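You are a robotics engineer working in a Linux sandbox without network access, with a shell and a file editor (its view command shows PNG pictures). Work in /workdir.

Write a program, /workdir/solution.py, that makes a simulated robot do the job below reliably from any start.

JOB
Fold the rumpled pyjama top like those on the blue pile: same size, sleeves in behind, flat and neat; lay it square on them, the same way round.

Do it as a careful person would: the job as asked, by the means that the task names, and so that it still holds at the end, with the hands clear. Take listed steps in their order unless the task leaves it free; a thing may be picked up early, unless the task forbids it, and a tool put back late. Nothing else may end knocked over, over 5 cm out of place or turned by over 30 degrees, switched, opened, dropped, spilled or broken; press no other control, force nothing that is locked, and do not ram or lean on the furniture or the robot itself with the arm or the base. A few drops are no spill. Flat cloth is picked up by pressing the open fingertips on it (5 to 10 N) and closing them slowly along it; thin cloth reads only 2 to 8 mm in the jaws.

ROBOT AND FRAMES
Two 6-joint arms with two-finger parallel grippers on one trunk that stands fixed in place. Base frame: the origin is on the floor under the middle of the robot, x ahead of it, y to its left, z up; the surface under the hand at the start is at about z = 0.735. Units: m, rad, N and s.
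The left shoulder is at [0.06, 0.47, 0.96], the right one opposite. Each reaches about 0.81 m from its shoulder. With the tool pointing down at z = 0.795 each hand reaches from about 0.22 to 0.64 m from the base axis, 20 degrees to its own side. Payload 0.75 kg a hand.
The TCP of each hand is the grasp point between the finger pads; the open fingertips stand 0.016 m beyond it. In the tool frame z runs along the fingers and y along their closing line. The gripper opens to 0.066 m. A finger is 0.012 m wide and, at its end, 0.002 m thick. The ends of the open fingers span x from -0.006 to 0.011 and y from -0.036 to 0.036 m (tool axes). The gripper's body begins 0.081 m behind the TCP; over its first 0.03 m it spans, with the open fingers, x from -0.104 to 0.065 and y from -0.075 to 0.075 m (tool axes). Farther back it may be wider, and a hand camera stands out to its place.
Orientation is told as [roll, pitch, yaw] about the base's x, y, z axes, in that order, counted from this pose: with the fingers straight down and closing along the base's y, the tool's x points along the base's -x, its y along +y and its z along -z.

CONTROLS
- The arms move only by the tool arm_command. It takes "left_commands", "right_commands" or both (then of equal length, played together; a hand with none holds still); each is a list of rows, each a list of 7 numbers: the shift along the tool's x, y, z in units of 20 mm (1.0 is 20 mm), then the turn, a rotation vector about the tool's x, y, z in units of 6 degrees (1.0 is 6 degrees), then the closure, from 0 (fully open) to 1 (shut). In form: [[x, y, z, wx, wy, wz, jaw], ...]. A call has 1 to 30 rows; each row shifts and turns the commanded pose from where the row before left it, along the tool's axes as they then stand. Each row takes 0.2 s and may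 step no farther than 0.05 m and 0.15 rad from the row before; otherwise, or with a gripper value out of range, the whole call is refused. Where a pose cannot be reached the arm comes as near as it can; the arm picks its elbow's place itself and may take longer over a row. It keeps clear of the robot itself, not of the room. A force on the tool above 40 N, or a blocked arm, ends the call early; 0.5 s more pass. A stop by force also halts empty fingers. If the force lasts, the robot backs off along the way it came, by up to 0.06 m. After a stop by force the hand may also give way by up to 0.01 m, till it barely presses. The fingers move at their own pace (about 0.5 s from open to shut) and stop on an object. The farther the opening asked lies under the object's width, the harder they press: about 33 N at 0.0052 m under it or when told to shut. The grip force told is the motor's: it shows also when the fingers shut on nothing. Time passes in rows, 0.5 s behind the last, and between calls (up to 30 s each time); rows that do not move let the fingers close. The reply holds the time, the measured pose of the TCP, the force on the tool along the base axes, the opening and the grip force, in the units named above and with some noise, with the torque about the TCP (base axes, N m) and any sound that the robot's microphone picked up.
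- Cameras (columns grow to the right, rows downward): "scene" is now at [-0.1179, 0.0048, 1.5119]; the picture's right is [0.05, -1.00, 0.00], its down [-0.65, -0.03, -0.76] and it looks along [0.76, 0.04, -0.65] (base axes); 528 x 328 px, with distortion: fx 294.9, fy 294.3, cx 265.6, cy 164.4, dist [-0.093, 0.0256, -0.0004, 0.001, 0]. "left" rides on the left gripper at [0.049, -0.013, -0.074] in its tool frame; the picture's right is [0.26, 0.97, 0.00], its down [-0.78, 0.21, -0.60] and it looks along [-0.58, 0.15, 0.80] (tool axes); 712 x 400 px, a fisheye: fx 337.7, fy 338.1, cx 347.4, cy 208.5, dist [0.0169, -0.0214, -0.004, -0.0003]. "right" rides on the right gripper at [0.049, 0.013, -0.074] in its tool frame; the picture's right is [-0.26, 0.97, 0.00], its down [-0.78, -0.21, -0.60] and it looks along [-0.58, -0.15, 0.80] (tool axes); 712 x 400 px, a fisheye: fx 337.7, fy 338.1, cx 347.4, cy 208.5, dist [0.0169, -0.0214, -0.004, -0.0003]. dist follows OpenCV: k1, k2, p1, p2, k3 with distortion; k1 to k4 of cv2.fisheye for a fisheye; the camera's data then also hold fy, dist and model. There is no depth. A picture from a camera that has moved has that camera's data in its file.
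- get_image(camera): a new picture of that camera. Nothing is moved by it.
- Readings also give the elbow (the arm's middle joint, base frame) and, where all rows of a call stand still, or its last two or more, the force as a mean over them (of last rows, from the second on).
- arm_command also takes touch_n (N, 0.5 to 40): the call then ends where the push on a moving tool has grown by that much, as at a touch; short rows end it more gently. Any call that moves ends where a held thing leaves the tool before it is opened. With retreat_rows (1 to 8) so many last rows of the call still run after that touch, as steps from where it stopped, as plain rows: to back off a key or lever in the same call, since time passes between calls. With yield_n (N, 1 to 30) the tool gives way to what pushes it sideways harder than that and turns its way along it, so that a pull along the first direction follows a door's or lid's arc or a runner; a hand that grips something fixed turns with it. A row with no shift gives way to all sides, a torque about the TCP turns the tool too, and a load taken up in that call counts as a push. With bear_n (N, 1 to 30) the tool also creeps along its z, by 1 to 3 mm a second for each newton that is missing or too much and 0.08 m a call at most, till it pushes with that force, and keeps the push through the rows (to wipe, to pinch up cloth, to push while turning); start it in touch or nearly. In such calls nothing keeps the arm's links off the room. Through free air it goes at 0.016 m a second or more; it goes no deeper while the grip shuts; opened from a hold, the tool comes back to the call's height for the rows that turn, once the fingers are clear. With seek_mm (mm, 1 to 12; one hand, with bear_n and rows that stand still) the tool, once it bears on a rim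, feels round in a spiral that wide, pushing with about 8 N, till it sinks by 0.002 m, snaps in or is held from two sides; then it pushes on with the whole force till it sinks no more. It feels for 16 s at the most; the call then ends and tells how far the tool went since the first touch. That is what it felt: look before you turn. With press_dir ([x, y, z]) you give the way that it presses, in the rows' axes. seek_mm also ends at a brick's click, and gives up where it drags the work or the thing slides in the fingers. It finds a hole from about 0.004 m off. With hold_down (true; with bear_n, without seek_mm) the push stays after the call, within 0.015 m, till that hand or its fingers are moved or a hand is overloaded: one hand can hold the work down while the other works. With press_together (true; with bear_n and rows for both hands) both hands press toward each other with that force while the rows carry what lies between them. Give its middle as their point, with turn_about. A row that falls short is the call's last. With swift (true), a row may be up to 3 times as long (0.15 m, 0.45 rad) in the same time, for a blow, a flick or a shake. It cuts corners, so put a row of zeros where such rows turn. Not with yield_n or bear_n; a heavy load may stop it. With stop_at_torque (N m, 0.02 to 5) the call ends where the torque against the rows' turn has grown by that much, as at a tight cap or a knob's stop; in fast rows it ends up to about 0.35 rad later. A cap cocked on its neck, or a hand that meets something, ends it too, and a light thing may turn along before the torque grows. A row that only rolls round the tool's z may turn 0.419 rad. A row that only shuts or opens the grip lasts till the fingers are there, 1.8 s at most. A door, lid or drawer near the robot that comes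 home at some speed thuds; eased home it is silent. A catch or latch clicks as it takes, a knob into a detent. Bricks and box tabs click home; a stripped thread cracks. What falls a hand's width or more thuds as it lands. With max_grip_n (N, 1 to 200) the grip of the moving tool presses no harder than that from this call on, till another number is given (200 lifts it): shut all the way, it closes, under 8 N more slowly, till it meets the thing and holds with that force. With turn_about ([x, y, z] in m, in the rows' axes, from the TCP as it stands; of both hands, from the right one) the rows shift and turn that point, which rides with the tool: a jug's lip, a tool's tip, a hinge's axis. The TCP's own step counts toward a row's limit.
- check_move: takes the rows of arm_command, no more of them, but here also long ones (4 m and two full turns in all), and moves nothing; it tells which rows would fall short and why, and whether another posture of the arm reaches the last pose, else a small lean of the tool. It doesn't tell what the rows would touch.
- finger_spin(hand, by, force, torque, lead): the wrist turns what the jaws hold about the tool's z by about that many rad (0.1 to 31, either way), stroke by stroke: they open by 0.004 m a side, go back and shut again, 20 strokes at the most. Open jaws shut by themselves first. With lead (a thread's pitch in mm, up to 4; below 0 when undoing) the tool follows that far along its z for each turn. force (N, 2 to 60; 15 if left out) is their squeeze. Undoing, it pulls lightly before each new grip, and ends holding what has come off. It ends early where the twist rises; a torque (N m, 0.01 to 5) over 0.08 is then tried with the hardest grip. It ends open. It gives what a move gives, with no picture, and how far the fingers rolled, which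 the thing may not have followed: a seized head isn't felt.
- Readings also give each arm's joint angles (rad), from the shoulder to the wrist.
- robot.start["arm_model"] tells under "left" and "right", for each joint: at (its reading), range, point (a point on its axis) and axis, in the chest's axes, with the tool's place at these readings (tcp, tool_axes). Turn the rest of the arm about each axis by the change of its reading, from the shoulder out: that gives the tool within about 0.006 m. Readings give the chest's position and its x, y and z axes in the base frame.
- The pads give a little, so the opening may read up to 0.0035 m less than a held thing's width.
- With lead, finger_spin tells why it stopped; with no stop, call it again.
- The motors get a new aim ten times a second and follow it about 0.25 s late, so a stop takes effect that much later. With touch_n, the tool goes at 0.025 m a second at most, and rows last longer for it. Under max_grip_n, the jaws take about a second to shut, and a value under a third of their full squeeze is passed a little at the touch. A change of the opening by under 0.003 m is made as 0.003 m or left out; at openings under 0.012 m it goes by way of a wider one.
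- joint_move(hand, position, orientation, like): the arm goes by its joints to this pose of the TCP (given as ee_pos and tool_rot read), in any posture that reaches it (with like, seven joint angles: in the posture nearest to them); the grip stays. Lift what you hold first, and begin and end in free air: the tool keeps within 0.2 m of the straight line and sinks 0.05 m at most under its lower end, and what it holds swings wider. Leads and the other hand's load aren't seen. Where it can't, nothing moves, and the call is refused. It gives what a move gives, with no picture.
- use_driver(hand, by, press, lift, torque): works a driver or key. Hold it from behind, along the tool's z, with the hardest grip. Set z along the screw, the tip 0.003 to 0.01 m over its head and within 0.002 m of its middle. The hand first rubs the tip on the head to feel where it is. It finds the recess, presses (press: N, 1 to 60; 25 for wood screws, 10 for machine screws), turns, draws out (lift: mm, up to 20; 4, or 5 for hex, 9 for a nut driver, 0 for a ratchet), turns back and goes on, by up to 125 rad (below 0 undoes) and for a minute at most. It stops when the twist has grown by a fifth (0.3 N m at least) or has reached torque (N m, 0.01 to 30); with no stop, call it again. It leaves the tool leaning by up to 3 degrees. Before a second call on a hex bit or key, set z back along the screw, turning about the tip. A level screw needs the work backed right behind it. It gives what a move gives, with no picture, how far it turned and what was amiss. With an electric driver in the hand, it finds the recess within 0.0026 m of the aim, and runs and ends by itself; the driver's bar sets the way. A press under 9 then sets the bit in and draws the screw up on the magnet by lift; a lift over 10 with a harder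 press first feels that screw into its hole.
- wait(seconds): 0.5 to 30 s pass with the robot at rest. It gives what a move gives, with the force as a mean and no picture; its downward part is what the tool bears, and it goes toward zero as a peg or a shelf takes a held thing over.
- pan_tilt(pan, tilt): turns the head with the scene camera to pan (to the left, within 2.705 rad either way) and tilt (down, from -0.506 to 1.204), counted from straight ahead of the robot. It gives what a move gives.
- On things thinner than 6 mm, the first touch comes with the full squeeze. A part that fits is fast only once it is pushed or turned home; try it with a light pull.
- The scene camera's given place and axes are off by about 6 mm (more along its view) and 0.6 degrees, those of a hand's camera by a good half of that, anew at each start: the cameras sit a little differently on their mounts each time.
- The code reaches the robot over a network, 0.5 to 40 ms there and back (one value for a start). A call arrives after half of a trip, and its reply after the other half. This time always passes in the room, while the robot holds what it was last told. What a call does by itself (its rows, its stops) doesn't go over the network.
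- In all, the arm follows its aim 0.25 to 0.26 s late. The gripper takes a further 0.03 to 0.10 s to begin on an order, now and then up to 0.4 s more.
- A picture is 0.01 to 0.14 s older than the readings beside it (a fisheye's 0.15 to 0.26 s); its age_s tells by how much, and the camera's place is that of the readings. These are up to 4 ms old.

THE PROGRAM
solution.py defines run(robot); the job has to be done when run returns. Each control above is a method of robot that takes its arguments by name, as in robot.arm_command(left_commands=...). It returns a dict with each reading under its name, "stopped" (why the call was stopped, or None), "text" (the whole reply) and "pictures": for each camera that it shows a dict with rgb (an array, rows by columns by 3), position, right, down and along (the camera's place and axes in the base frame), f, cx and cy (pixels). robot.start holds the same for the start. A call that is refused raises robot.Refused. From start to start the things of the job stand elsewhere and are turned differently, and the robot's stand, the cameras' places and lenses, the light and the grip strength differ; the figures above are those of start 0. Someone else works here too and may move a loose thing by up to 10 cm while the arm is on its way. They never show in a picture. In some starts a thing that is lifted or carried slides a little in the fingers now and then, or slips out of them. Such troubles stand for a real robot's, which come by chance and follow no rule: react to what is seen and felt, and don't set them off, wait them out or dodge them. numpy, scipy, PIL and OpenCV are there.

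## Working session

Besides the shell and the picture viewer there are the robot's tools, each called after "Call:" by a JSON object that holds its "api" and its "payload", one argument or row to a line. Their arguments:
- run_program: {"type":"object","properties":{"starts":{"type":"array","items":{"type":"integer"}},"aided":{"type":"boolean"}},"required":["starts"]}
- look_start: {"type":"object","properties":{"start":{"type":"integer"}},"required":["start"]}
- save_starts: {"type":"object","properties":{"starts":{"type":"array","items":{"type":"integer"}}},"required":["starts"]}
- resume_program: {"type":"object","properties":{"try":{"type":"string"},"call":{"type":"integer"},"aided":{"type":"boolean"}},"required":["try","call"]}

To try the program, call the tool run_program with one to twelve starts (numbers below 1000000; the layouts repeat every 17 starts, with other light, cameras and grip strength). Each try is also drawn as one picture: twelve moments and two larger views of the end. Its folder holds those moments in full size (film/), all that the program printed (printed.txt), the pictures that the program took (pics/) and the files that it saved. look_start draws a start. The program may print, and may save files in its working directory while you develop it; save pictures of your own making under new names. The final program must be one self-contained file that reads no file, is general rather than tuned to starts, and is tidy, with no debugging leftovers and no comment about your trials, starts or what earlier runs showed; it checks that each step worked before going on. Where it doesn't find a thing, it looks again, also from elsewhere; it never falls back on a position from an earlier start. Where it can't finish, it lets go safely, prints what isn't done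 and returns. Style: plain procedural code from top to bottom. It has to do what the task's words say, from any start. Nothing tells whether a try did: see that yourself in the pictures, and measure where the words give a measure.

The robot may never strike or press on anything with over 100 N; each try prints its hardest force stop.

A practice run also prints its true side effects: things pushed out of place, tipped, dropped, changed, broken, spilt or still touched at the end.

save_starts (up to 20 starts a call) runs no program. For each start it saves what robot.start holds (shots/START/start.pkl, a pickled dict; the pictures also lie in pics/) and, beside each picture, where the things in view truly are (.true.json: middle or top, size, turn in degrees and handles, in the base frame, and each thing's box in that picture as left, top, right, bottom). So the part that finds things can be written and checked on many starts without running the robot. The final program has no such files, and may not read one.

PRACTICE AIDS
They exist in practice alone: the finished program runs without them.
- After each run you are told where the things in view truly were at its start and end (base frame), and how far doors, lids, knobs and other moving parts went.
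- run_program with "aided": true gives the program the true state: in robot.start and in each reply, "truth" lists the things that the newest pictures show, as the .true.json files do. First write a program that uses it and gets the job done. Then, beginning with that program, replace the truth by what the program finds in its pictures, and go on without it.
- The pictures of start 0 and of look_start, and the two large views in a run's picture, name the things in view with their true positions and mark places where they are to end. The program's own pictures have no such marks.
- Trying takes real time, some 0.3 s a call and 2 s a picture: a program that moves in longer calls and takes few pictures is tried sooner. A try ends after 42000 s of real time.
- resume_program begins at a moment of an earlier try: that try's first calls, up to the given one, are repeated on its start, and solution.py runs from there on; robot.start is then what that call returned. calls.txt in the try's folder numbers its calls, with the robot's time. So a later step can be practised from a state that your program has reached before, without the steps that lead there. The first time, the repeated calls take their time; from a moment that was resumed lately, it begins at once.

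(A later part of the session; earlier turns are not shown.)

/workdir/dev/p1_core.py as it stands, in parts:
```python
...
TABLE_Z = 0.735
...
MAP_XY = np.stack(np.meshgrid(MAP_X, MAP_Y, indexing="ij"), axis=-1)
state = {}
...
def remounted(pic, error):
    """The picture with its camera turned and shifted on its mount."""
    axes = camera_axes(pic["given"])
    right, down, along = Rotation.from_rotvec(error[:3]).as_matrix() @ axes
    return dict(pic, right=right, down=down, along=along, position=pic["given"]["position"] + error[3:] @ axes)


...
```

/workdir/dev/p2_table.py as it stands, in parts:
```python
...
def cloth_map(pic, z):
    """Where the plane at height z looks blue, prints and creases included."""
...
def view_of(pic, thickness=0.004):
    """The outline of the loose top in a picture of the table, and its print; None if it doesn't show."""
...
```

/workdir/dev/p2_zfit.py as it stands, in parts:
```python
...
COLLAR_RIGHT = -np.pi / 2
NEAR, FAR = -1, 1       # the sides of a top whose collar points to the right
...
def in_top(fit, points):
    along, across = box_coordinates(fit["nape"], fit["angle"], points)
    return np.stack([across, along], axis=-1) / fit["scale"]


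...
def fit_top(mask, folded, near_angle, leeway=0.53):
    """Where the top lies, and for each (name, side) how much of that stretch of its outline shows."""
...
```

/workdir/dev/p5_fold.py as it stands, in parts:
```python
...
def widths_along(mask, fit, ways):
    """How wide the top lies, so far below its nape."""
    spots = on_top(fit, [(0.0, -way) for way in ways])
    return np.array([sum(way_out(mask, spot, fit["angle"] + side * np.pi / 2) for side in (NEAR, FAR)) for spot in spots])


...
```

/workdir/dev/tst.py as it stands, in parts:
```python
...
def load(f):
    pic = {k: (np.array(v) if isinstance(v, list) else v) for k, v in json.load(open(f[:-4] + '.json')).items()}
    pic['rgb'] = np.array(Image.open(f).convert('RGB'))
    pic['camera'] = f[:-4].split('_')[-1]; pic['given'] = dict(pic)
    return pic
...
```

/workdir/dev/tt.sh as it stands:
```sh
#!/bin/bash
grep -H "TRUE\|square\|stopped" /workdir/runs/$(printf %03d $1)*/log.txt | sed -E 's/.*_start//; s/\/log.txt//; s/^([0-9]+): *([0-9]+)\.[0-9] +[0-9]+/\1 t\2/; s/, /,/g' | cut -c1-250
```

View /workdir/pics/a.png

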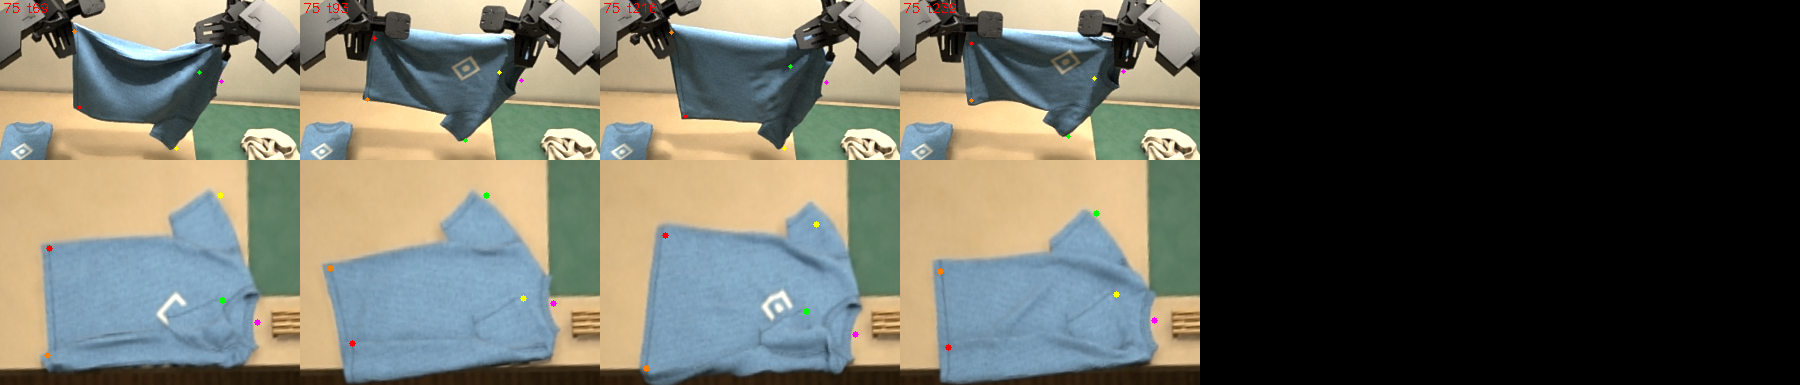

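```bash
cd /workdir/dev; cat sw.py; cat tst.py; python3 sw.py 45:75 44:72
```

```text
# sw.py RUN:START... : side fold: before, at the end of the fold, after
exec(open('/workdir/dev/tst.py').read())
def note(*a): pass
ims=[]
for arg in sys.argv[1:]:
    r,s=arg.split(':'); run=f'/workdir/runs/{int(r):03d}_start{s}'; st=pickle.load(open(run+'/state.pkl','rb')); L=open(run+'/log.txt').read().split('\n'); P=[]
    state.update(st); state['stacked']=False
    for i,l in enumerate(L):
        m=re.search(r"^ *([\d.]+).*pic \['(\w+_scene)'\]",l)
        if m: P.append((i,m.group(2),float(m.group(1))))
    e=st['edge']-0.25
    for i,l in enumerate(L):
        m=re.search(r"^ *[\d.]+ +\d+ pile .*array\(\[(.*)\]\).*float64\((.*)\)",l)
        if m: state['pile']=dict(centre=np.array([float(x) for x in m.group(1).split(',')]),angle=float(m.group(2)))
        if '< fold_side' in l and 'True' in l[-8:]:
            k=max(j for j,p in enumerate(P) if p[0]<i)
            pics=[remounted(load(f'{run}/pics/{P[j][1]}.png'),st['mount']) for j in (k-1,k,k+1)]
            v0,v2=view_of(pics[0]),view_of(pics[2]); fit=fit_top(v0['mask'],(NEAR,),COLLAR_RIGHT)
            m1=cloth_map(pics[1],TABLE_Z+0.012)[0]&(np.abs(in_top(fit,MAP_XY)[...,0])<0.16)
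            spots=on_top(fit,[(0,-w) for w in (0.05,0.1,0.15,0.21,0.27,0.33,0.39)]); out=fit['angle']+np.pi/2
            W=lambda m,a: np.array([way_out(m,p,a) for p in spots])*1000
            print(arg,P[k][2],'near0',W(v0['mask'],out+np.pi).round(),'dnear',(W(v2['mask'],out+np.pi)-W(v0['mask'],out+np.pi)).round(),'\n    far0',W(v0['mask'],out).round(),'far1',W(m1,out).round(),'far2',W(v2['mask'],out).round())
            ims.append(np.vstack([top_view(p,x=(0.25+e,(0.63 if j==0 else 0.56)+e),y=(-0.32+e,0.22+e),cell=0.0018)[:,:300] for j,p in enumerate(pics)]))
sheet(ims,5)
import sys, json, glob, pickle, numpy as np, cv2
from PIL import Image
np.set_printoptions(precision=3, suppress=True, linewidth=200)
for _f in sorted(glob.glob('/workdir/dev/p[0-9]_*.py')): exec(compile(open(_f).read(), _f, 'exec'))
def load(f):
    pic = {k: (np.array(v) if isinstance(v, list) else v) for k, v in json.load(open(f[:-4] + '.json')).items()}
    pic['rgb'] = np.array(Image.open(f).convert('RGB'))
    pic['camera'] = f[:-4].split('_')[-1]; pic['given'] = dict(pic)
    return pic
def setup(start):
    st = pickle.load(open(f'/workdir/shots/{start}/start.pkl', 'rb'))
    state.update(cast={}, mount=np.zeros(6), sightings=[])
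    P = {}
    for c, p in st['pictures'].items():
        P[c] = dict(p, camera=c); learn_table_colour(P[c])
    return P
def sheet(ims, cols, name='a'):
    h, w = max(i.shape[0] for i in ims), max(i.shape[1] for i in ims)
    W = np.zeros((h * ((len(ims) + cols - 1) // cols), w * cols, 3), np.uint8)
    for k, i in enumerate(ims): W[h * (k // cols):h * (k // cols) + i.shape[0], w * (k % cols):w * (k % cols) + i.shape[1]] = i
    Image.fromarray(W).save(f'/workdir/pics/{name}.png'); print(W.shape)
def outline(img, m, col=(255, 0, 0)):
    img = np.ascontiguousarray(img).astype(np.uint8)
    cv2.drawContours(img, cv2.findContours(m.astype(np.uint8), cv2.RETR_LIST, cv2.CHAIN_APPROX_NONE)[0], -1, col, 1)
    return img
import re, os
def pics_of(run):
    """[(name, truth 5x3 or None)] from a run's log"""
    out = []
    for l in open(run + '/log.txt'):
        m = re.search(r"pic \['(\w+)'\](.*)", l)
        if m:
            nums = [float(x) for x in re.findall(r'-?\d+\.?\d*', m.group(2))]
            out.append((m.group(1), np.array(nums[:15]).reshape(5, 3) if len(nums) >= 15 else None))
    return out
def setup_run(run):
    state.update(cast={}, mount=np.zeros(6), sightings=[])
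    for c in ('scene', 'left', 'right'): learn_table_colour(load(f'{run}/pics/000_{c}.png'))
COL = [(255,0,0),(255,128,0),(0,255,0),(255,255,0),(255,0,255)]
def marked(pic, T, gain=1.0):
    im = np.clip(pic['rgb'] * gain, 0, 255).astype(np.uint8).copy()
    if T is not None:
        for k, q in enumerate(project(pic, T)): cv2.circle(im, tuple(int(v) for v in q), 2 if pic['camera'] == 'scene' else 5, COL[k], -1)
    return im
def top_view(pic, T=None, z=0.74, x=(0.2, 0.8), y=(-0.4, 0.3), cell=0.00125):
    g = np.stack(np.meshgrid(np.arange(x[1], x[0], -cell), np.arange(y[1], y[0], -cell), [z], indexing='ij'), -1)[:, :, 0]
    im = sample(pic, pic['rgb'], g); im = np.clip(im * min(2.2, 200 / np.percentile(im, 85)), 0, 255).astype(np.uint8)
    if T is not None:
        for k, q in enumerate(T): cv2.circle(im, (int((y[1] - q[1]) / cell), int((x[1] - q[0]) / cell)), 3, COL[k], -1)
    return im
def map_image(pic, z=0.738, points=None):
    im = sample(pic, pic['rgb'], map_points(z) if points is None else points)
    return np.clip(im * min(2.5, 200 / np.percentile(im, 88)), 0, 255).astype(np.uint8)
def cellxy(p): return np.round((np.asarray(p)[..., ::-1] - MAP_XY[0, 0, ::-1]) / CELL).astype(np.int32)
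def draw_fit(im, fit, folded=(), col=(255, 0, 0)):
    cv2.polylines(im, [cellxy(on_top(fit, [(s * a, b) for s in (1, -1) for (a, b), _ in half_shape(s, folded)[::s]]))], True, col, 1)
def upright(im, text=''):
    im = np.ascontiguousarray(im[::-1, ::-1][50:, 130:520])
    for k, t in enumerate(text.split('\n')): cv2.putText(im, t, (3, 13 + 14 * k), 0, 0.42, (0, 0, 0))
    return im
def shows(fit): return f"{fit['score']:.2f} s{fit['scale'].round(2)}\n" + '\n'.join(' '.join(f"{n[:3]}{fit['shows'].get((n, s), 0):.1f}" for n in ('neck', 'shoulder', 'sleeve', 'side', 'hem')) for s in (1, -1))

def run_view(run, name, z=0.738):
    state.update(pickle.load(open(run + '/state.pkl', 'rb')))
    pic = remounted(load(f'{run}/pics/{name}.png'), state['mount'])
    mask, blue = cloth_map(pic, z); hidden = pile_shadow(pic, state['pile'], z, 0.012)
    mask = largest(ndimage.binary_opening(mask & ~hidden, np.ones((3, 3))))
    return dict(pic=pic, mask=mask, print=print_map(mask, blue), hidden=hidden, z=z)
45:75 118.4 near0 [-100. -100.   29.   86.   86.   88.   86.] dnear [187. 187.  55.   0.  -0.   0.   0.] 
    far0 [-100. -100.  104.   91.   84.   24.   35.] far1 [108. 108.  97.  85.  78.  18.  29.] far2 [116. 114. 106.  97.  88.  82.  71.]
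45:75 265.9 near0 [  87.   88.   87.   86.   87. -100. -100.] dnear [1. 1. 1. 2. 1. 0. 0.] 
    far0 [  90.   87.   85.    5.   13. -100. -100.] far1 [  77.   73.   70.   63.   50. -100. -100.] far2 [  92.   89.   84.   73.   62. -100. -100.]
44:72 120.5 near0 [-100. -100.   87.   85.   88.   87.   86.] dnear [193. 192.   1.   2.  -1.  -0.   0.] 
    far0 [-100. -100.   85.   88.   89.   53.   70.] far1 [91. 80. 75. 76. 76. 37. 48.] far2 [99. 93. 88. 85. 84. 80. 74.]
(558, 1500, 3)
```

View /workdir/pics/a.png

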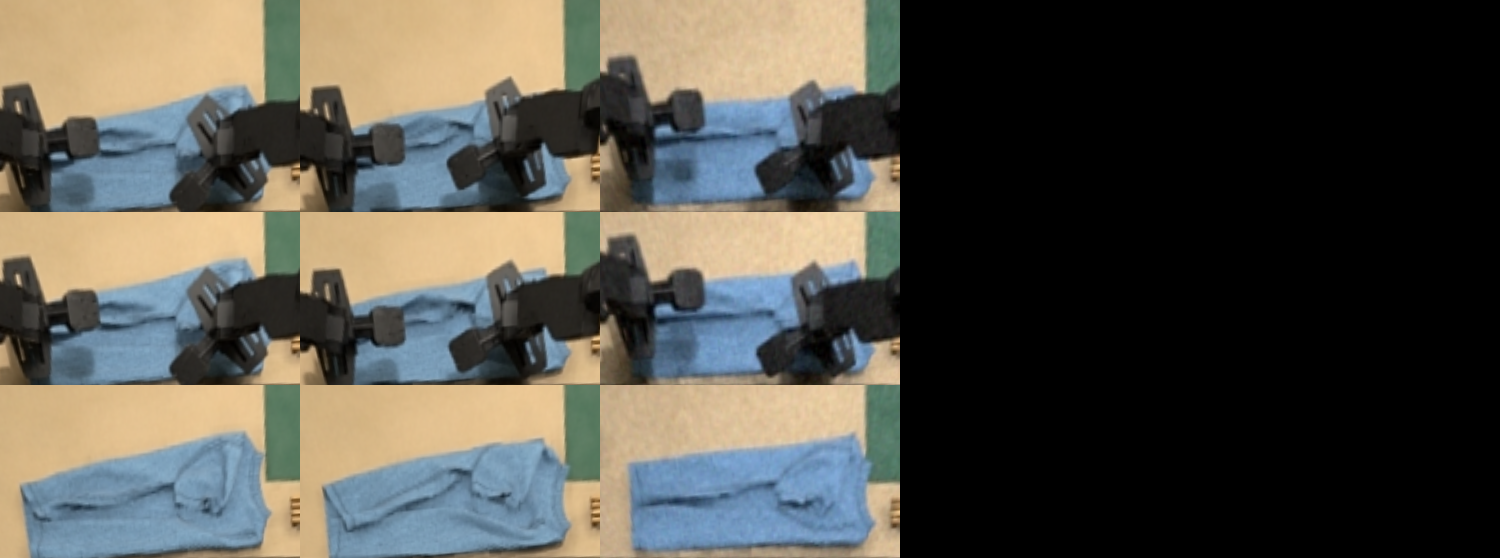

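```bash
cd /workdir/runs; for r in 045_start75 044_start72 045_start83; do echo == $r; awk '/ radius /{p=1} p{print} / widths /{p=0}' $r/log.txt | grep -v -E " pile | fine " | cut -c1-260 | head -24;  awk '/ radius /{p=1} p{print} / widths /{p=0}' $r/log.txt | grep -E "pic .*scene" | cut -c1-160 | head -3; done
```

```text
== 045_start75
 103.4  1169 radius {'left': np.float64(0.028082764577513547), 'right': np.float64(0.1207545442517518)}
 108.3  1172   #69 18  l[0.485 0.204 0.789] e[-3.  1. -7.] F[ 3. -1.  5.] w51.0 q4=0.0 r[ 0.619 -0.089  0.785] e[-2. -4. -8.] F[-12.  -7.   6.] w49.0 q4=0.8
 108.3  1173   #70 pic ['084_left'] [[0.336, 0.178, 0.741], [0.486, 0.221, 0.737], [0.632, -0.09, 0.736], [0.426, -0.164, 0.742]] [0.415, -0.224, 0.737] 0.76
 108.3  1173 < find_again (<pic>, {pic:<pic>, mask:<(380, 581)>, print:<(380, 581)>, hidden:<(380, 581)>, z:0.738}, [0.487 0.206]) -> [-0.007  0.01 ]
 108.3  1173   #71 pic ['085_right'] [[0.336, 0.178, 0.741], [0.486, 0.221, 0.737], [0.632, -0.09, 0.736], [0.426, -0.164, 0.742]] [0.415, -0.224, 0.737] 0.76
 108.3  1173 < find_again (<pic>, {pic:<pic>, mask:<(380, 581)>, print:<(380, 581)>, hidden:<(380, 581)>, z:0.738}, [ 0.626 -0.077]) -> [-0.013 -0.02 ]
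 109.6  1177   #72 3  l[0.477 0.214 0.755] e[-1. -1.  2.] F[ 3. -3.  7.] w51.0 q4=0.0 r[ 0.611 -0.085  0.754] e[1. 2. 4.] F[-13.  -7.   7.] w49.0 q4=0.9
 112.9  1212   #73 11  l[0.477 0.213 0.753] e[-1. -1.  0.] F[ 4. -4. 12.] w4.9 q4=0.0 r[ 0.619 -0.079  0.751] e[9. 8. 2.] F[-12.  -8.  10.] w4.1 q4=0.9
 112.9  1212 < pinch ({left:{spot:[0.476 0.216], yaw:-1.390, lean:[ 0. -0.], out:[0.984 0.18 ], dip:0.000, opening:0.050, cost:0.000, inner:[0.463 0.201], offset:[-0.007   -> True
 117.7  1260   #74 20  l[0.393 0.202 0.765] e[-1.  3. -4.] F[ 2. -2.  5.] w4.6 q4=-0.9 r[ 0.363 -0.111  0.76 ] e[ 5.  6. -9.] F[2. 2. 4.] w3.5 q4=-0.9
 118.4  1268   #75 1  l[0.397 0.196 0.769] e[ 2. -2. -0.] F[-0.  2. -8.] w4.6 q4=-0.9 r[ 0.358 -0.115  0.77 ] e[1. 2. 2.] F[ 5.  9. -8.] w3.5 q4=-0.9
 118.4  1268 excess 0.0021575461156581877
 118.4  1270   #78 pic ['094_left'] [[0.361, 0.189, 0.741], [0.382, 0.186, 0.757], [0.381, -0.137, 0.761], [0.437, -0.156, 0.741]] [0.424, -0.216, 0.737] 0.5
 118.4  1271   #79 pic ['095_right'] [[0.361, 0.189, 0.741], [0.382, 0.186, 0.757], [0.381, -0.137, 0.761], [0.437, -0.156, 0.741]] [0.424, -0.216, 0.737] 0.5
 119.4  1280   #80 1  l[0.397 0.195 0.77 ] e[ 2. -3.  1.] F[ 2. -1. -6.] w33.6 q4=-0.9 r[ 0.358 -0.115  0.771] e[0. 2. 3.] F[ 5.  5. -6.] w32.5 q4=-0.9
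 120.7  1292   #81 3  l[0.374 0.193 0.816] e[ 3. -2.  3.] F[ 7. -7. -7.] w33.6 q4=-0.8 r[ 0.337 -0.119  0.815] e[2. 2. 2.] F[ 6.  9. -6.] w32.5 q4=-0.8
 121.4  1294   #82 1  l[0.375 0.19  0.854] e[ 4. -4.  1.] F[-0.  1. -8.] w33.6 q4=-0.7 r[ 0.337 -0.117  0.857] e[2. 5. 4.] F[ 0. -1. -6.] w32.5 q4=-0.7
 121.4  1294 < fold_side ({pic:<pic>, mask:<(380, 581)>, print:<(380, 581)>, hidden:<(380, 581)>, z:0.738}, {nape:[ 0.419 -0.215], angle:-1.390, scale:[1.019 1.   ], score:0.9 -> True
 126.2  1297   #83 21  l[0.245 0.498 1.036] e[ 5. -2.  6.] F[ 2.  0. -7.] w64.4 q4=-0.0 r[ 0.241 -0.5    1.035] e[1. 0. 5.] F[ 2.  0. -7.] w65.5 q4=0.0
 126.2  1299 fit 0.73 [ 0.411 -0.206] -85 [1.004 0.998] hem-1:1.0 hem1:0.6 nec-1:1.0 nec1:0.9 sho-1:1.0 sho1:1.0 sid-1:1.0 sid1:0.7 lane [-0.212  0.312] mount [ 0.003  0.003  0.003 -0.002  0.001 -0.005]
 126.2  1299 widths [0.201 0.185 0.175 0.166 0.141] [0.107 0.094]
 250.1  2333 radius {'left': np.float64(0.0342488765352969), 'right': np.float64(0.09537953108453229)}
 255.1  2336   #167 18  l[0.49  0.193 0.791] e[ 0.  1. -5.] F[ 2. -1.  4.] w51.3 q4=0.0 r[ 0.585 -0.099  0.785] e[ -2.  -4. -10.] F[-4. -2.  3.] w49.0 q4=0.4
 255.1  2337   #168 pic ['193_left'] [[0.327, 0.185, 0.742], [0.479, 0.202, 0.737], [0.595, -0.111, 0.736], [0.434, -0.15, 0.745]] [0.382, -0.226, 0.737] 0.71
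 118.4  1268   #76 pic ['092_scene'] [[0.361, 0.189, 0.741], [0.382, 0.186, 0.757], [0.381, -0.137, 0.761], [0.437, -0.156, 0.741]] [0.424, -0.216, 0.737] 0.5 p
 118.4  1269   #77 pic ['093_scene'] [[0.361, 0.189, 0.741], [0.382, 0.186, 0.757], [0.381, -0.137, 0.761], [0.437, -0.156, 0.741]] [0.424, -0.216, 0.737] 0.5 p
 126.2  1298   #84 pic ['101_scene'] [[0.361, 0.189, 0.741], [0.374, 0.187, 0.755], [0.372, -0.134, 0.759], [0.438, -0.156, 0.74]] [0.424, -0.216, 0.737] 0.5 pi
== 044_start72
 104.7  1027 radius {'left': np.float64(0.02985596236051352), 'right': np.float64(0.1136605670212068)}
 109.8  1030   #68 18  l[0.499 0.185 0.788] e[-3.  6. -8.] F[ 1. -0.  4.] w49.6 q4=0.0 r[ 0.609 -0.117  0.788] e[-0. -6. -7.] F[6. 3. 5.] w49.3 q4=0.5
 109.8  1031   #69 pic ['082_left'] [[0.351, 0.178, 0.742], [0.51, 0.202, 0.737], [0.617, -0.116, 0.736], [0.438, -0.154, 0.74]] [0.39, -0.234, 0.737] 0.74
 109.8  1031 < find_again (<pic>, {pic:<pic>, mask:<(380, 581)>, print:<(380, 581)>, hidden:<(380, 581)>, z:0.738}, [0.502 0.182]) -> [-0.001  0.001]
 109.8  1031   #70 pic ['083_right'] [[0.351, 0.178, 0.742], [0.51, 0.202, 0.737], [0.617, -0.116, 0.736], [0.438, -0.154, 0.74]] [0.39, -0.234, 0.737] 0.74
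 109.8  1031 < find_again (<pic>, {pic:<pic>, mask:<(380, 581)>, print:<(380, 581)>, hidden:<(380, 581)>, z:0.738}, [ 0.611 -0.106]) -> [0.009 0.007]
 111.1  1035   #71 3  l[0.498 0.183 0.753] e[-0.  1.  0.] F[-10.   7.   6.] w49.6 q4=0.0 r[ 0.619 -0.106  0.757] e[3. 1. 5.] F[-24. -13.  10.] w49.0 q4=0.5
 114.4  1071   #72 11  l[0.502 0.18  0.752] e[ 3. -2. -1.] F[-2.  0. 12.] w4.8 q4=0.0 r[ 0.624 -0.1    0.757] e[8. 7. 5.] F[-24. -13.  12.] w3.5 q4=0.5
 114.4  1071 < pinch ({left:{spot:[0.502 0.182], yaw:-1.489, lean:[ 0. -0.], out:[0.997 0.081], dip:0.000, opening:0.050, cost:0.000, inner:[0.477 0.18 ], offset:[-0.001   -> True
 118.5  1113   #73 17  l[0.415 0.175 0.764] e[ 1.  3. -5.] F[ 2. -2.  4.] w4.2 q4=-0.8 r[ 0.375 -0.108  0.758] e[  4.   5. -10.] F[2. 3. 5.] w3.2 q4=-0.8
 119.3  1121   #74 1  l[0.415 0.172 0.77 ] e[ 0. -1.  1.] F[ 0.  1. -8.] w4.2 q4=-0.8 r[ 0.371 -0.111  0.767] e[-0.  1. -1.] F[ 8. 11. -8.] w3.2 q4=-0.8
 119.3  1122 excess 0.00791183201771864
 120.5  1135   #76 2  l[0.407 0.172 0.768] e[ 0. -0. -1.] F[ 2. -3.  5.] w4.2 q4=-0.9 r[ 0.356 -0.113  0.768] e[ 0.  0. -1.] F[1. 1. 4.] w3.2 q4=-0.9
 120.5  1136   #78 pic ['093_left'] [[0.382, 0.189, 0.742], [0.407, 0.195, 0.759], [0.385, -0.145, 0.763], [0.457, -0.147, 0.74]] [0.408, -0.225, 0.737] 0.49
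 120.5  1137   #79 pic ['094_right'] [[0.382, 0.189, 0.742], [0.407, 0.195, 0.759], [0.385, -0.145, 0.763], [0.457, -0.147, 0.74]] [0.408, -0.225, 0.737] 0.49
 121.9  1149   #80 1  l[0.407 0.172 0.768] e[ 0. -0. -1.] F[ 0. -0. -0.] w33.0 q4=-0.9 r[ 0.354 -0.113  0.767] e[-1.  0. -2.] F[-1. -4.  3.] w33.3 q4=-0.8
 123.2  1159   #81 3  l[0.384 0.168 0.815] e[ 1. -2.  2.] F[ 7. -9. -6.] w33.0 q4=-0.7 r[ 0.334 -0.114  0.812] e[ 2.  2. -0.] F[ 8. 12. -8.] w33.3 q4=-0.8
 124.0  1161   #82 1  l[0.385 0.166 0.857] e[ 1. -4.  4.] F[ 0.  1. -8.] w33.0 q4=-0.7 r[ 0.333 -0.113  0.854] e[1. 3. 2.] F[ -1.  -2. -10.] w33.3 q4=-0.7
 124.0  1161 < fold_side ({pic:<pic>, mask:<(380, 581)>, print:<(380, 581)>, hidden:<(380, 581)>, z:0.738}, {nape:[ 0.39  -0.229], angle:-1.489, scale:[1.018 1.001], score:0.9 -> True
 128.4  1164   #83 19  l[0.245 0.497 1.036] e[ 5. -3.  6.] F[ 3. -1. -8.] w65.0 q4=-0.0 r[ 0.24  -0.498  1.032] e[0. 2. 2.] F[ 3.  1. -9.] w65.9 q4=-0.0
 128.4  1165 fit 0.83 [ 0.407 -0.221] -88 [0.998 1.01 ] hem-1:1.0 hem1:0.8 nec-1:1.0 nec1:1.0 sho-1:1.0 sho1:1.0 sid-1:1.0 sid1:1.0 lane [-0.22   0.269] mount [ 0.004  0.009  0.002 -0.002  0.002  0.001]
 128.4  1165 widths [0.188 0.176 0.171 0.168 0.156] [0.088 0.1  ]
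 119.3  1122   #75 pic ['090_scene'] [[0.382, 0.189, 0.742], [0.415, 0.195, 0.761], [0.399, -0.143, 0.762], [0.457, -0.147, 0.74]] [0.408, -0.225, 0.737] 0.51 p
 120.5  1136   #77 pic ['092_scene'] [[0.382, 0.189, 0.742], [0.407, 0.195, 0.759], [0.385, -0.145, 0.763], [0.457, -0.147, 0.74]] [0.408, -0.225, 0.737] 0.49 p
 128.4  1165   #84 pic ['100_scene'] [[0.382, 0.189, 0.742], [0.395, 0.19, 0.751], [0.374, -0.147, 0.758], [0.458, -0.147, 0.74]] [0.408, -0.225, 0.737] 0.49 pi
== 045_start83
 115.5  1228 radius {'left': np.float64(0.034032751742630124), 'right': np.float64(0.11499017540300399)}
 120.6  1231   #75 18  l[0.511 0.158 0.791] e[-2.  2. -5.] F[ 4. -2.  4.] w51.0 q4=0.0 r[ 0.601 -0.146  0.79 ] e[-1. -5. -6.] F[4. 1. 5.] w49.4 q4=0.4
 120.6  1232   #76 pic ['091_left'] [[0.335, 0.158, 0.742], [0.503, 0.176, 0.737], [0.599, -0.148, 0.736], [0.406, -0.193, 0.742]] [0.377, -0.257, 0.737] 0.74
 120.6  1232 < find_again (<pic>, {pic:<pic>, mask:<(380, 581)>, print:<(380, 581)>, hidden:<(380, 581)>, z:0.738}, [0.513 0.159]) -> [-0.01   0.001]
 120.6  1233   #77 pic ['092_right'] [[0.335, 0.158, 0.742], [0.503, 0.176, 0.737], [0.599, -0.148, 0.736], [0.406, -0.193, 0.742]] [0.377, -0.257, 0.737] 0.74
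 120.6  1233 < find_again (<pic>, {pic:<pic>, mask:<(380, 581)>, print:<(380, 581)>, hidden:<(380, 581)>, z:0.738}, [ 0.603 -0.137]) -> [-0.005 -0.003]
 122.0  1237   #78 3  l[0.5   0.159 0.753] e[-1.  0.  0.] F[ 3. -1.  4.] w51.0 q4=0.0 r[ 0.593 -0.142  0.759] e[1. 1. 7.] F[-16. -10.   8.] w49.4 q4=0.4
 125.3  1283   #79 11  l[0.5   0.156 0.753] e[-1. -3.  0.] F[-13.   8.  10.] w5.1 q4=0.0 r[ 0.597 -0.137  0.758] e[5. 6. 6.] F[-17.  -8.  11.] w4.6 q4=0.4
 125.3  1283 < pinch ({left:{spot:[0.499 0.159], yaw:-1.555, lean:[ 0. -0.], out:[1.    0.016], dip:0.000, opening:0.050, cost:0.000, inner:[0.488 0.158], offset:[-0.01    -> True
 129.4  1345   #80 17  l[0.404 0.155 0.763] e[ 0.  1. -6.] F[ 3. -2.  4.] w4.6 q4=-0.8 r[ 0.343 -0.132  0.76 ] e[ 3.  2. -9.] F[3. 2. 6.] w3.0 q4=-0.9
 130.3  1356   #81 1  l[0.404 0.155 0.77 ] e[0. 0. 1.] F[ 5. -5. -8.] w4.6 q4=-0.8 r[ 0.339 -0.133  0.767] e[-1.  1. -1.] F[ 6.  8. -8.] w3.0 q4=-0.9
 130.3  1357 excess 0.004073816516776768
 131.4  1369   #83 2  l[0.4   0.155 0.77 ] e[0. 0. 1.] F[1. 0. 5.] w4.6 q4=-0.8 r[ 0.331 -0.135  0.767] e[-1. -0. -2.] F[-0. -1.  4.] w3.0 q4=-0.9
 131.4  1372   #85 pic ['102_left'] [[0.361, 0.164, 0.742], [0.4, 0.162, 0.754], [0.341, -0.132, 0.758], [0.429, -0.185, 0.74]] [0.401, -0.25, 0.737] 0.47
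 131.4  1373   #86 pic ['103_right'] [[0.361, 0.164, 0.742], [0.4, 0.162, 0.754], [0.341, -0.132, 0.758], [0.429, -0.185, 0.74]] [0.401, -0.25, 0.737] 0.47
 132.5  1383   #87 1  l[0.401 0.154 0.769] e[ 1. -0.  0.] F[ 3. -3.  3.] w32.7 q4=-0.8 r[ 0.331 -0.134  0.766] e[-2.  0. -3.] F[1. 3. 4.] w32.9 q4=-0.9
 133.7  1394   #88 3  l[0.379 0.152 0.816] e[ 3. -3.  3.] F[ 7. -9. -6.] w32.7 q4=-0.7 r[ 0.309 -0.134  0.814] e[-0.  1.  1.] F[ 6.  9. -8.] w32.9 q4=-0.8
 134.5  1395   #89 1  l[0.379 0.15  0.858] e[ 3. -4.  5.] F[-0.  3. -7.] w32.7 q4=-0.6 r[ 0.309 -0.131  0.856] e[1. 4. 3.] F[-1. -1. -9.] w32.9 q4=-0.7
 134.5  1395 < fold_side ({pic:<pic>, mask:<(380, 581)>, print:<(380, 581)>, hidden:<(380, 581)>, z:0.738}, {nape:[ 0.374 -0.249], angle:-1.555, scale:[1.018 1.012], score:0.9 -> True
 138.8  1398   #90 18  l[0.242 0.5   1.036] e[2. 0. 6.] F[ 1. -2. -7.] w64.8 q4=0.0 r[ 0.242 -0.499  1.032] e[2. 1. 2.] F[ 3. -3. -7.] w65.9 q4=0.0
 138.8  1399 fit 0.97 [ 0.389 -0.243] -89 [0.983 1.006] hem-1:1.0 hem1:0.8 nec-1:1.0 nec1:1.0 sho-1:1.0 sho1:1.0 sid-1:1.0 sid1:1.0 lane [-0.27   0.269] mount [ 0.007 -0.002  0.006  0.     0.002 -0.002]
 138.8  1399 widths [0.166 0.17  0.17  0.166 0.156] [0.098 0.07 ]
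 130.3  1357   #82 pic ['099_scene'] [[0.361, 0.164, 0.742], [0.405, 0.162, 0.755], [0.349, -0.13, 0.759], [0.43, -0.185, 0.741]] [0.401, -0.25, 0.737] 0.47 pil
 131.4  1370   #84 pic ['101_scene'] [[0.361, 0.164, 0.742], [0.4, 0.162, 0.755], [0.341, -0.132, 0.758], [0.429, -0.185, 0.74]] [0.401, -0.25, 0.737] 0.47 pile
 138.8  1398   #91 pic ['109_scene'] [[0.361, 0.164, 0.742], [0.393, 0.161, 0.752], [0.344, -0.127, 0.759], [0.43, -0.185, 0.74]] [0.401, -0.25, 0.737] 0.48 pil
```

```bash
cd /workdir/dev; cat > sw2.py <<'EOF'
# sw2.py RUN... : side fold widths while held and after
exec(open('/workdir/dev/tst.py').read())
def note(*a): pass
ways=(0.05,0.09,0.13,0.17,0.21,0.25,0.28,0.31,0.39)
print(ways)
for r in sys.argv[1:]:
  for run in sorted(glob.glob(f'/workdir/runs/{int(r):03d}_start*')):
    st=pickle.load(open(run+'/state.pkl','rb')); L=open(run+'/log.txt').read().split('\n'); P=[]
    state.update(st); state['stacked']=False
    for i,l in enumerate(L):
        m=re.search(r"^ *([\d.]+).*pic \['(\w+_scene)'\]",l)
        if m: P.append((i,m.group(2),float(m.group(1))))
    for i,l in enumerate(L):
        m=re.search(r"^ *[\d.]+ +\d+ pile .*array\(\[(.*)\]\).*float64\((.*)\)",l)
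        if m: state['pile']=dict(centre=np.array([float(x) for x in m.group(1).split(',')]),angle=float(m.group(2)))
        if ' radius ' in l: k0=max(j for j,p in enumerate(P) if p[0]<i)
        if ' excess ' in l: ex=float(l.split()[-1])
        if '< fold_side' in l and 'True' in l[-8:]:
            k=max(j for j,p in enumerate(P) if p[0]<i)
            pics=[remounted(load(f'{run}/pics/{P[j][1]}.png'),st['mount']) for j in (k0,k-1,k,k+1)]
            v0,v2=view_of(pics[0]),view_of(pics[3]); fit=fit_top(v0['mask'],(NEAR,),COLLAR_RIGHT)
            M=[cloth_map(p,TABLE_Z+0.012)[0]&(np.abs(in_top(fit,MAP_XY)[...,0])<0.16) for p in pics[1:3]]+[v2['mask']]
            print(run[-11:],f'{ex*1000:3.0f}',' | '.join(' '.join(f'{w*1000:4.0f}' for w in widths_along(m,fit,ways)) for m in M))
EOF
python3 sw2.py 39 40 41 44 45 2>&1 | tail -40
```

```text
(0.05, 0.09, 0.13, 0.17, 0.21, 0.25, 0.28, 0.31, 0.39)
Traceback (most recent call last):
  File "/workdir/dev/sw2.py", line 23, in <module>
    print(run[-11:],f'{ex*1000:3.0f}',' | '.join(' '.join(f'{w*1000:4.0f}' for w in widths_along(m,fit,ways)) for m in M))
                       ^^
NameError: name 'ex' is not defined. Did you mean: 'hex'?
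```

```bash
cd /workdir/dev; sed -i 's/^print(ways)/print(ways); ex=0/' sw2.py; python3 sw2.py 40 41 44 45 2>&1 | tail -40
```

```text
(0.05, 0.09, 0.13, 0.17, 0.21, 0.25, 0.28, 0.31, 0.39)
040_start36   0  250  258  256  256  245  244  240  237  231 |  189  171   53  187  130  186  180  146   88 |  190  189  187  190  189  189  186  182  180
040_start36   0  248  252  252  254  246  244  246  244  236 |  184  170  154  188  188  186  166  130   62 |  184  188  190  192  190  186  182  180  168
040_start39   0  243  256  259  261  250  254  254  253  250 |  192  182  141  183  187  187  184  122   92 |  193  194  192  189  190  190  187  182  172
040_start41   0  235  246  245  244  228  225  224  224  232 |  104   63  181  171  169  171  166  108   60 |  193  193  194  179  179  175  171  165  146
040_start43   0  248  252  252  252  240  240  240  240  242 |  160   52  114  126  138  164  164  120  136 |  162  166  170  168  168  166  166  164  160
040_start46   0  228  248  248  248  236  238  238  234  232 |  168  138  166  172  172  176  178  158  160 |  176  180  182  182  180  184  186  186  170
041_start51  16  190  162   26  184  186  180  174  122  134 |  174  174   16  130  142  170  166  110  118 |  180  182  174  174  176  174  170  166  152
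041_start54   5  175  162  168  175  173  169  167  167  155 |  171  166  168  171  169  165  163  165  148 |  173  175  175  175  172  168  167  167  164
041_start55  15  194   10  178  181  182  181  179  134  146 |  174 -117  169  108  171  170  167  116  128 |  183  183  176  173  173  174  171  169  160
041_start56   4  196   47  148  106  176  173  167  121   69 |  191  166  173  118  175  170  158  111   77 |  194  188  180  177  177  172  169  166  159
041_start63   6  182  171  110  130  170  174  171  143  150 |  176  176  126  140  164  168  168  142  150 |  177  178  176  172  170  172  170  169  166
044_start69   2  166   12  124   98  166  170  170  124   60 |  166    2  134  158  166  170  170  126   58 |  168  172  170  166  170  172  170  168  160
044_start72   8  194  -16  165  173  172  175  174  137  137 |  181 -135  170  113  169  169  165  124  135 |  189  185  176  172  171  171  169  166  157
044_start74  10  173  178  164  174  177  178  174  132   54 |  162   68   58  125  133  168  166  122   40 |  165  170  169  168  171  170  169  169  164
044_start76   8  180  154  168  174  176  174  172  170  168 |  172  168  164  168  108  168  168  166  158 |  174  176  176  172  172  172  170  170  162
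044_start78   6  162  170 -200  172  120  174  170  122  128 |  158  164    2  122  124  168  164  116  126 |  158  168  170  170  170  170  168  166  154
044_start79  16  196  167  178  126  182  183  180  134   52 |  176  174   85  143  164  169  168  112   34 |  178  178  174  172  174  172  171  168  159
045_start75   2   52  194  129  149  174  168  166  109  104 |   52  194  129  149  174  168  166  109   71 |  204  199  189  183  178  174  173  168  144
045_start75   7   97 -200  173  176  175  173  168   92   20 |  176 -200  170  170  167  166  162  157   20 |  188  188  188  179  178  175  169  164  148
045_start81  -2  166 -200  162  164  166  162  160  112   36 |  166 -200  162  164  166  162  160  112   40 |  168  168  168  166  166  164  164  162  160
045_start82   2  172 -200  170  112  172  168  168  132   98 |  172   -6  172  114  170  168  166  134  136 |  172  176  176  174  174  172  170  170  162
045_start83   4  170  170   15  130  146  170  168  134  134 |  167   68   22  136  150  166  164  130  130 |  170  169  170  170  172  172  170  166  157
045_start84  11  193   43  177  177  178  176  175  164  156 |  188  122  166  168  169  168  168  156  150 |  190  183  178  173  173  170  171  171  162
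```

```bash
cd /workdir/dev; ./tt.sh 45 | cut -c1-260; ./tt.sh 44 | cut -c1-260; grep -h -E " lack |find_packet" ../runs/045_start8*/log.txt | sed 's/(<(380, 581)>.*->//' | cut -c1-160
```

```text
70 t285 TRUE laid centre [201,-336,-24] top 27 corners [[64,-204,2],[183,-179,-35],[296,-536,-22],[323,-504,-1]] neck [268,-386,-40] hem [113,-363,-40] [121,-207,-40] 0.32
70 t288 TRUE end centre [201,-336,-24] top 27 corners [[64,-204,2],[183,-179,-35],[296,-536,-22],[323,-504,-1]] neck [268,-386,-40] hem [113,-363,-40] [121,-207,-40] 0.32
75 t273 TRUE laid centre [-214,-412,-34] top -11 corners [[-306,-593,-33],[-286,-177,-38],[-157,-183,-39],[-123,-584,-39]] neck [-226,-606,-40] hem [-224,-191,-35] [-214,-218,-21] 0.49
75 t273 TRUE end centre [-214,-412,-34] top -11 corners [[-306,-593,-33],[-286,-177,-38],[-157,-183,-39],[-123,-584,-39]] neck [-226,-606,-40] hem [-224,-191,-35] [-214,-218,-21] 0.49
81 t348 TRUE wiped centre [-16,5,13] top 54 corners [[-110,-81,13],[-110,93,10],[81,-79,14],[92,84,2]] neck [75,-6,27] hem [88,37,12] [81,-5,11] 0.24
81 t363 square [-0.009  0.002] 0.0 [[8,10,4,-2,-4,0,0],[2,2,5,5,5,8,10],[-6,-5,-4,-4,-4,-3,-4],[-3,-2,-2,-2,-1,-2,-2]]
81 t368 TRUE laid centre [-16,5,13] top 45 corners [[-110,-81,13],[-110,93,10],[83,-76,3],[92,84,2]] neck [85,-7,15] hem [88,37,12] [81,-5,10] 0.24
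81 t381 TRUE end centre [196,222,12] top 33 corners [[68,228,12],[179,96,17],[229,351,2],[325,215,13]] neck [283,281,11] hem [255,315,11] [276,273,9] 0.25
82 t222 TRUE wiped centre [-12,0,14] top 44 corners [[-104,-81,11],[-93,94,9],[100,-81,5],[112,62,14]] neck [77,-3,12] hem [85,32,20] [87,-16,8] 0.26
82 t237 square [-0.017  0.009] 0.0 [[6,4,10,14,16,12,17],[4,3,9,9,6,8,6],[-2,0,0,0,0,0,-2],[-2,0,4,3,2,0,-2]]
82 t242 TRUE laid centre [-12,0,14] top 44 corners [[-104,-81,11],[-93,94,9],[100,-81,5],[112,62,14]] neck [77,-3,12] hem [85,32,20] [87,-16,8] 0.26
82 t255 TRUE end centre [-11,3,13] top 43 corners [[-102,-79,14],[-93,97,7],[101,-82,4],[114,62,12]] neck [81,3,11] hem [88,34,21] [87,-15,8] 0.27
83 t244 TRUE wiped centre [-12,-6,17] top 44 corners [[-97,82,17],[-86,-98,19],[83,-82,7],[87,79,7]] neck [96,-14,1] hem [53,13,10] [75,-20,8] 0.24
83 t258 square [ 0.009 -0.01 ] 0.0 [[19,-1,-3,3,8,6,3],[-6,-3,-3,-4,-3,-2,-3],[0,0,1,1,1,1,0],[-1,9,8,6,2,1,-2]]
83 t264 TRUE laid centre [-12,-7,16] top 44 corners [[-96,81,17],[-86,-97,19],[87,79,7],[109,-54,29]] neck [96,-14,1] hem [53,13,9] [75,-20,8] 0.24
83 t277 TRUE end centre [212,192,14] top 46 corners [[102,153,27],[187,309,10],[292,87,24],[340,215,3]] neck [302,128,1] hem [279,174,7] [279,137,9] 0.24
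84 t209 TRUE wiped centre [-7,-6,16] top 52 corners [[-95,-95,11],[-88,88,14],[95,-86,6],[103,69,22]] neck [78,5,20] hem [92,30,20] [86,-29,13] 0.25
84 t223 square [-0.004  0.001] 0.0 [[5,3,6,9,9,21,18],[-2,-3,-4,-4,-3,-3,-2],[2,0,1,1,1,1,0],[1,11,9,7,4,1,-2]]
84 t228 TRUE laid centre [-7,-6,16] top 41 corners [[-95,-96,11],[-89,88,14],[95,-86,6],[105,71,19]] neck [90,-2,7] hem [93,32,15] [86,-30,13] 0.25
84 t241 TRUE end centre [-5,-3,14] top 39 corners [[-96,-91,14],[-87,92,14],[96,-86,6],[109,74,14]] neck [90,0,6] hem [94,33,12] [87,-28,12] 0.25
69 t229 square [-0.015 -0.002] 0.0 [[6,1,0,-3,-6,-6,0],[2,2,4,1,-1,-1,-1],[3,-1,-2,-4,-4,-3,-5],[13,12,9,6,4,1,1]]
69 t234 TRUE laid centre [-26,-6,11] top 31 corners [[-123,80,3],[-117,-96,18],[77,-92,5],[78,92,1]] neck [78,2,14] hem [76,41,7] [78,-29,10] 0.27
69 t247 TRUE end centre [-25,-5,11] top 33 corners [[-123,82,3],[-116,-95,10],[76,-92,5],[78,92,1]] neck [78,3,14] hem [76,42,8] [77,-31,10] 0.26
72 t310 TRUE laid centre [6,-233,-30] top -4 corners [[-97,-153,-33],[-85,-320,-24],[93,-324,-32],[111,-153,-34]] neck [-102,-229,-40] hem [-73,-174,-27] [-87,-241,-39] 0.27
72 t326 TRUE end centre [196,-498,-30] top -4 corners [[68,-471,-33],[153,-616,-24],[255,-380,-34],[314,-541,-32]] neck [98,-542,-40] hem [100,-480,-27] [116,-546,-39] 0.27
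74 t225 square False 0.0 [[38,32,40,48,44,34,20],[-8,-2,-3,-2,0,-4,-2],[2,0,0,2,1,2,0],[2,2,2,16,14,12,-2]]
74 t230 TRUE laid centre [25,-5,16] top 73 corners [[-55,78,17],[-43,-95,21],[127,-81,-3],[132,57,-5]] neck [95,-27,1] hem [74,29,7] [66,-27,9] 0.23
74 t242 TRUE end centre [27,-1,14] top 62 corners [[-55,79,18],[-38,-95,16],[127,-78,-3],[133,59,-10]] neck [98,-26,1] hem [76,33,7] [66,-25,10] 0.24
76 t187   #119 15  r[ 0.348 -0.223  0.755] e[-23.  -0.   5.] F[ 1. -3.  1.] w18.2 q4=-0.5 !! stopped in row 12 (right hand): the force on the tool passed its limit at 52 N (the readings are from after the stop); the commanded pose is now the measured
76 t220 square [-0.001 -0.009] 0.0 [[6,-6,-12,-6,0,2,4],[-10,-4,-4,-4,-4,-6,-4],[-6,-6,-6,-6,-6,-6,-2],[0,14,14,14,14,16,10]]
76 t226 TRUE laid centre [-17,-11,15] top 40 corners [[-112,-76,21],[-106,74,17],[65,-105,15],[86,71,17]] neck [85,-13,1] hem [77,28,10] [77,-47,13] 0.24
76 t238 TRUE end centre [-17,-11,14] top 40 corners [[-110,-75,23],[-106,74,17],[65,-106,13],[87,68,25]] neck [85,-13,1] hem [77,29,9] [77,-46,9] 0.25
78 t234 square [-0.01   0.006] 0.0 [[-2,-7,-14,-12,-4,-2,-2],[-6,-5,-4,-4,-2,-1,2],[0,0,-1,-1,1,3,2],[-1,0,-1,1,2,4,-4]]
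78 t239 TRUE laid centre [-28,-3,13] top 40 corners [[-124,-76,26],[-114,88,12],[61,-97,11],[81,82,1]] neck [82,-5,1] hem [76,31,10] [59,-22,11] 0.25
78 t251 TRUE end centre [-24,5,12] top 43 corners [[-116,89,13],[-106,-80,29],[68,-90,9],[80,98,19]] neck [87,14,1] hem [76,43,11] [63,-13,9] 0.26
79 t232 square [ 0.022 -0.039] 0.00114 [[49,41,42,33,18,12,11],[9,3,-7,-14,-19,-25,-32],[-38,-22,-22,-26,-30,-33,-35],[-44,17,41,34,24,13,4]]
79 t238 TRUE laid centre [-35,-6,12] top 33 corners [[-129,77,6],[-124,-100,13],[62,78,12],[82,-83,13]] neck [74,-7,4] hem [45,17,14] [53,-11,13] 0.26
79 t250 TRUE end centre [-35,-1,12] top 35 corners [[-128,81,5],[-124,-94,19],[65,83,13],[81,-75,18]] neck [76,-2,5] hem [47,17,12] [54,-9,11] 0.26
 285.6  2635 lack 0.0009741075787341822
 292.9  2663 < find_packet  {centre:[ 0.387 -0.001], angle:-1.670, size:[0.22  0.173], fill:0.978}
 307.0  2762 < find_packet  {centre:[ 0.433 -0.145], angle:3.139, size:[0.227 0.169], fill:0.985}
 320.8  2781 < find_packet  {centre:[ 0.433 -0.145], angle:3.139, size:[0.227 0.169], fill:0.986}
 159.3  1615 lack -0.00386872275095034
 166.3  1664 < find_packet  {centre:[0.381 0.022], angle:-1.600, size:[0.21  0.178], fill:0.987}
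 180.9  1792 < find_packet  {centre:[ 0.433 -0.135], angle:3.104, size:[0.213 0.177], fill:0.984}
 194.2  1812 < find_packet  {centre:[ 0.433 -0.135], angle:3.122, size:[0.213 0.177], fill:0.986}
 155.3  1534 lack 0.0065590339342387425
 162.6  1576 < find_packet  {centre:[0.391 0.02 ], angle:-1.659, size:[0.225 0.168], fill:0.981}
 177.3  1739 < find_packet  {centre:[ 0.43  -0.125], angle:3.157, size:[0.233 0.168], fill:0.980}
 190.8  1758 < find_packet  {centre:[ 0.43  -0.125], angle:3.139, size:[0.233 0.169], fill:0.980}
 216.0  1977 < find_packet  {centre:[ 0.457 -0.122], angle:3.139, size:[0.218 0.168], fill:0.978}
 146.2  1420 lack -0.015988892144349225
 154.4  1470 < find_packet  {centre:[ 0.384 -0.001], angle:-1.566, size:[0.21 0.18], fill:0.978}
 168.7  1598 < find_packet  {centre:[ 0.442 -0.141], angle:3.157, size:[0.219 0.18 ], fill:0.979}
 181.5  1617 < find_packet  {centre:[ 0.442 -0.141], angle:3.157, size:[0.219 0.18 ], fill:0.979}
```

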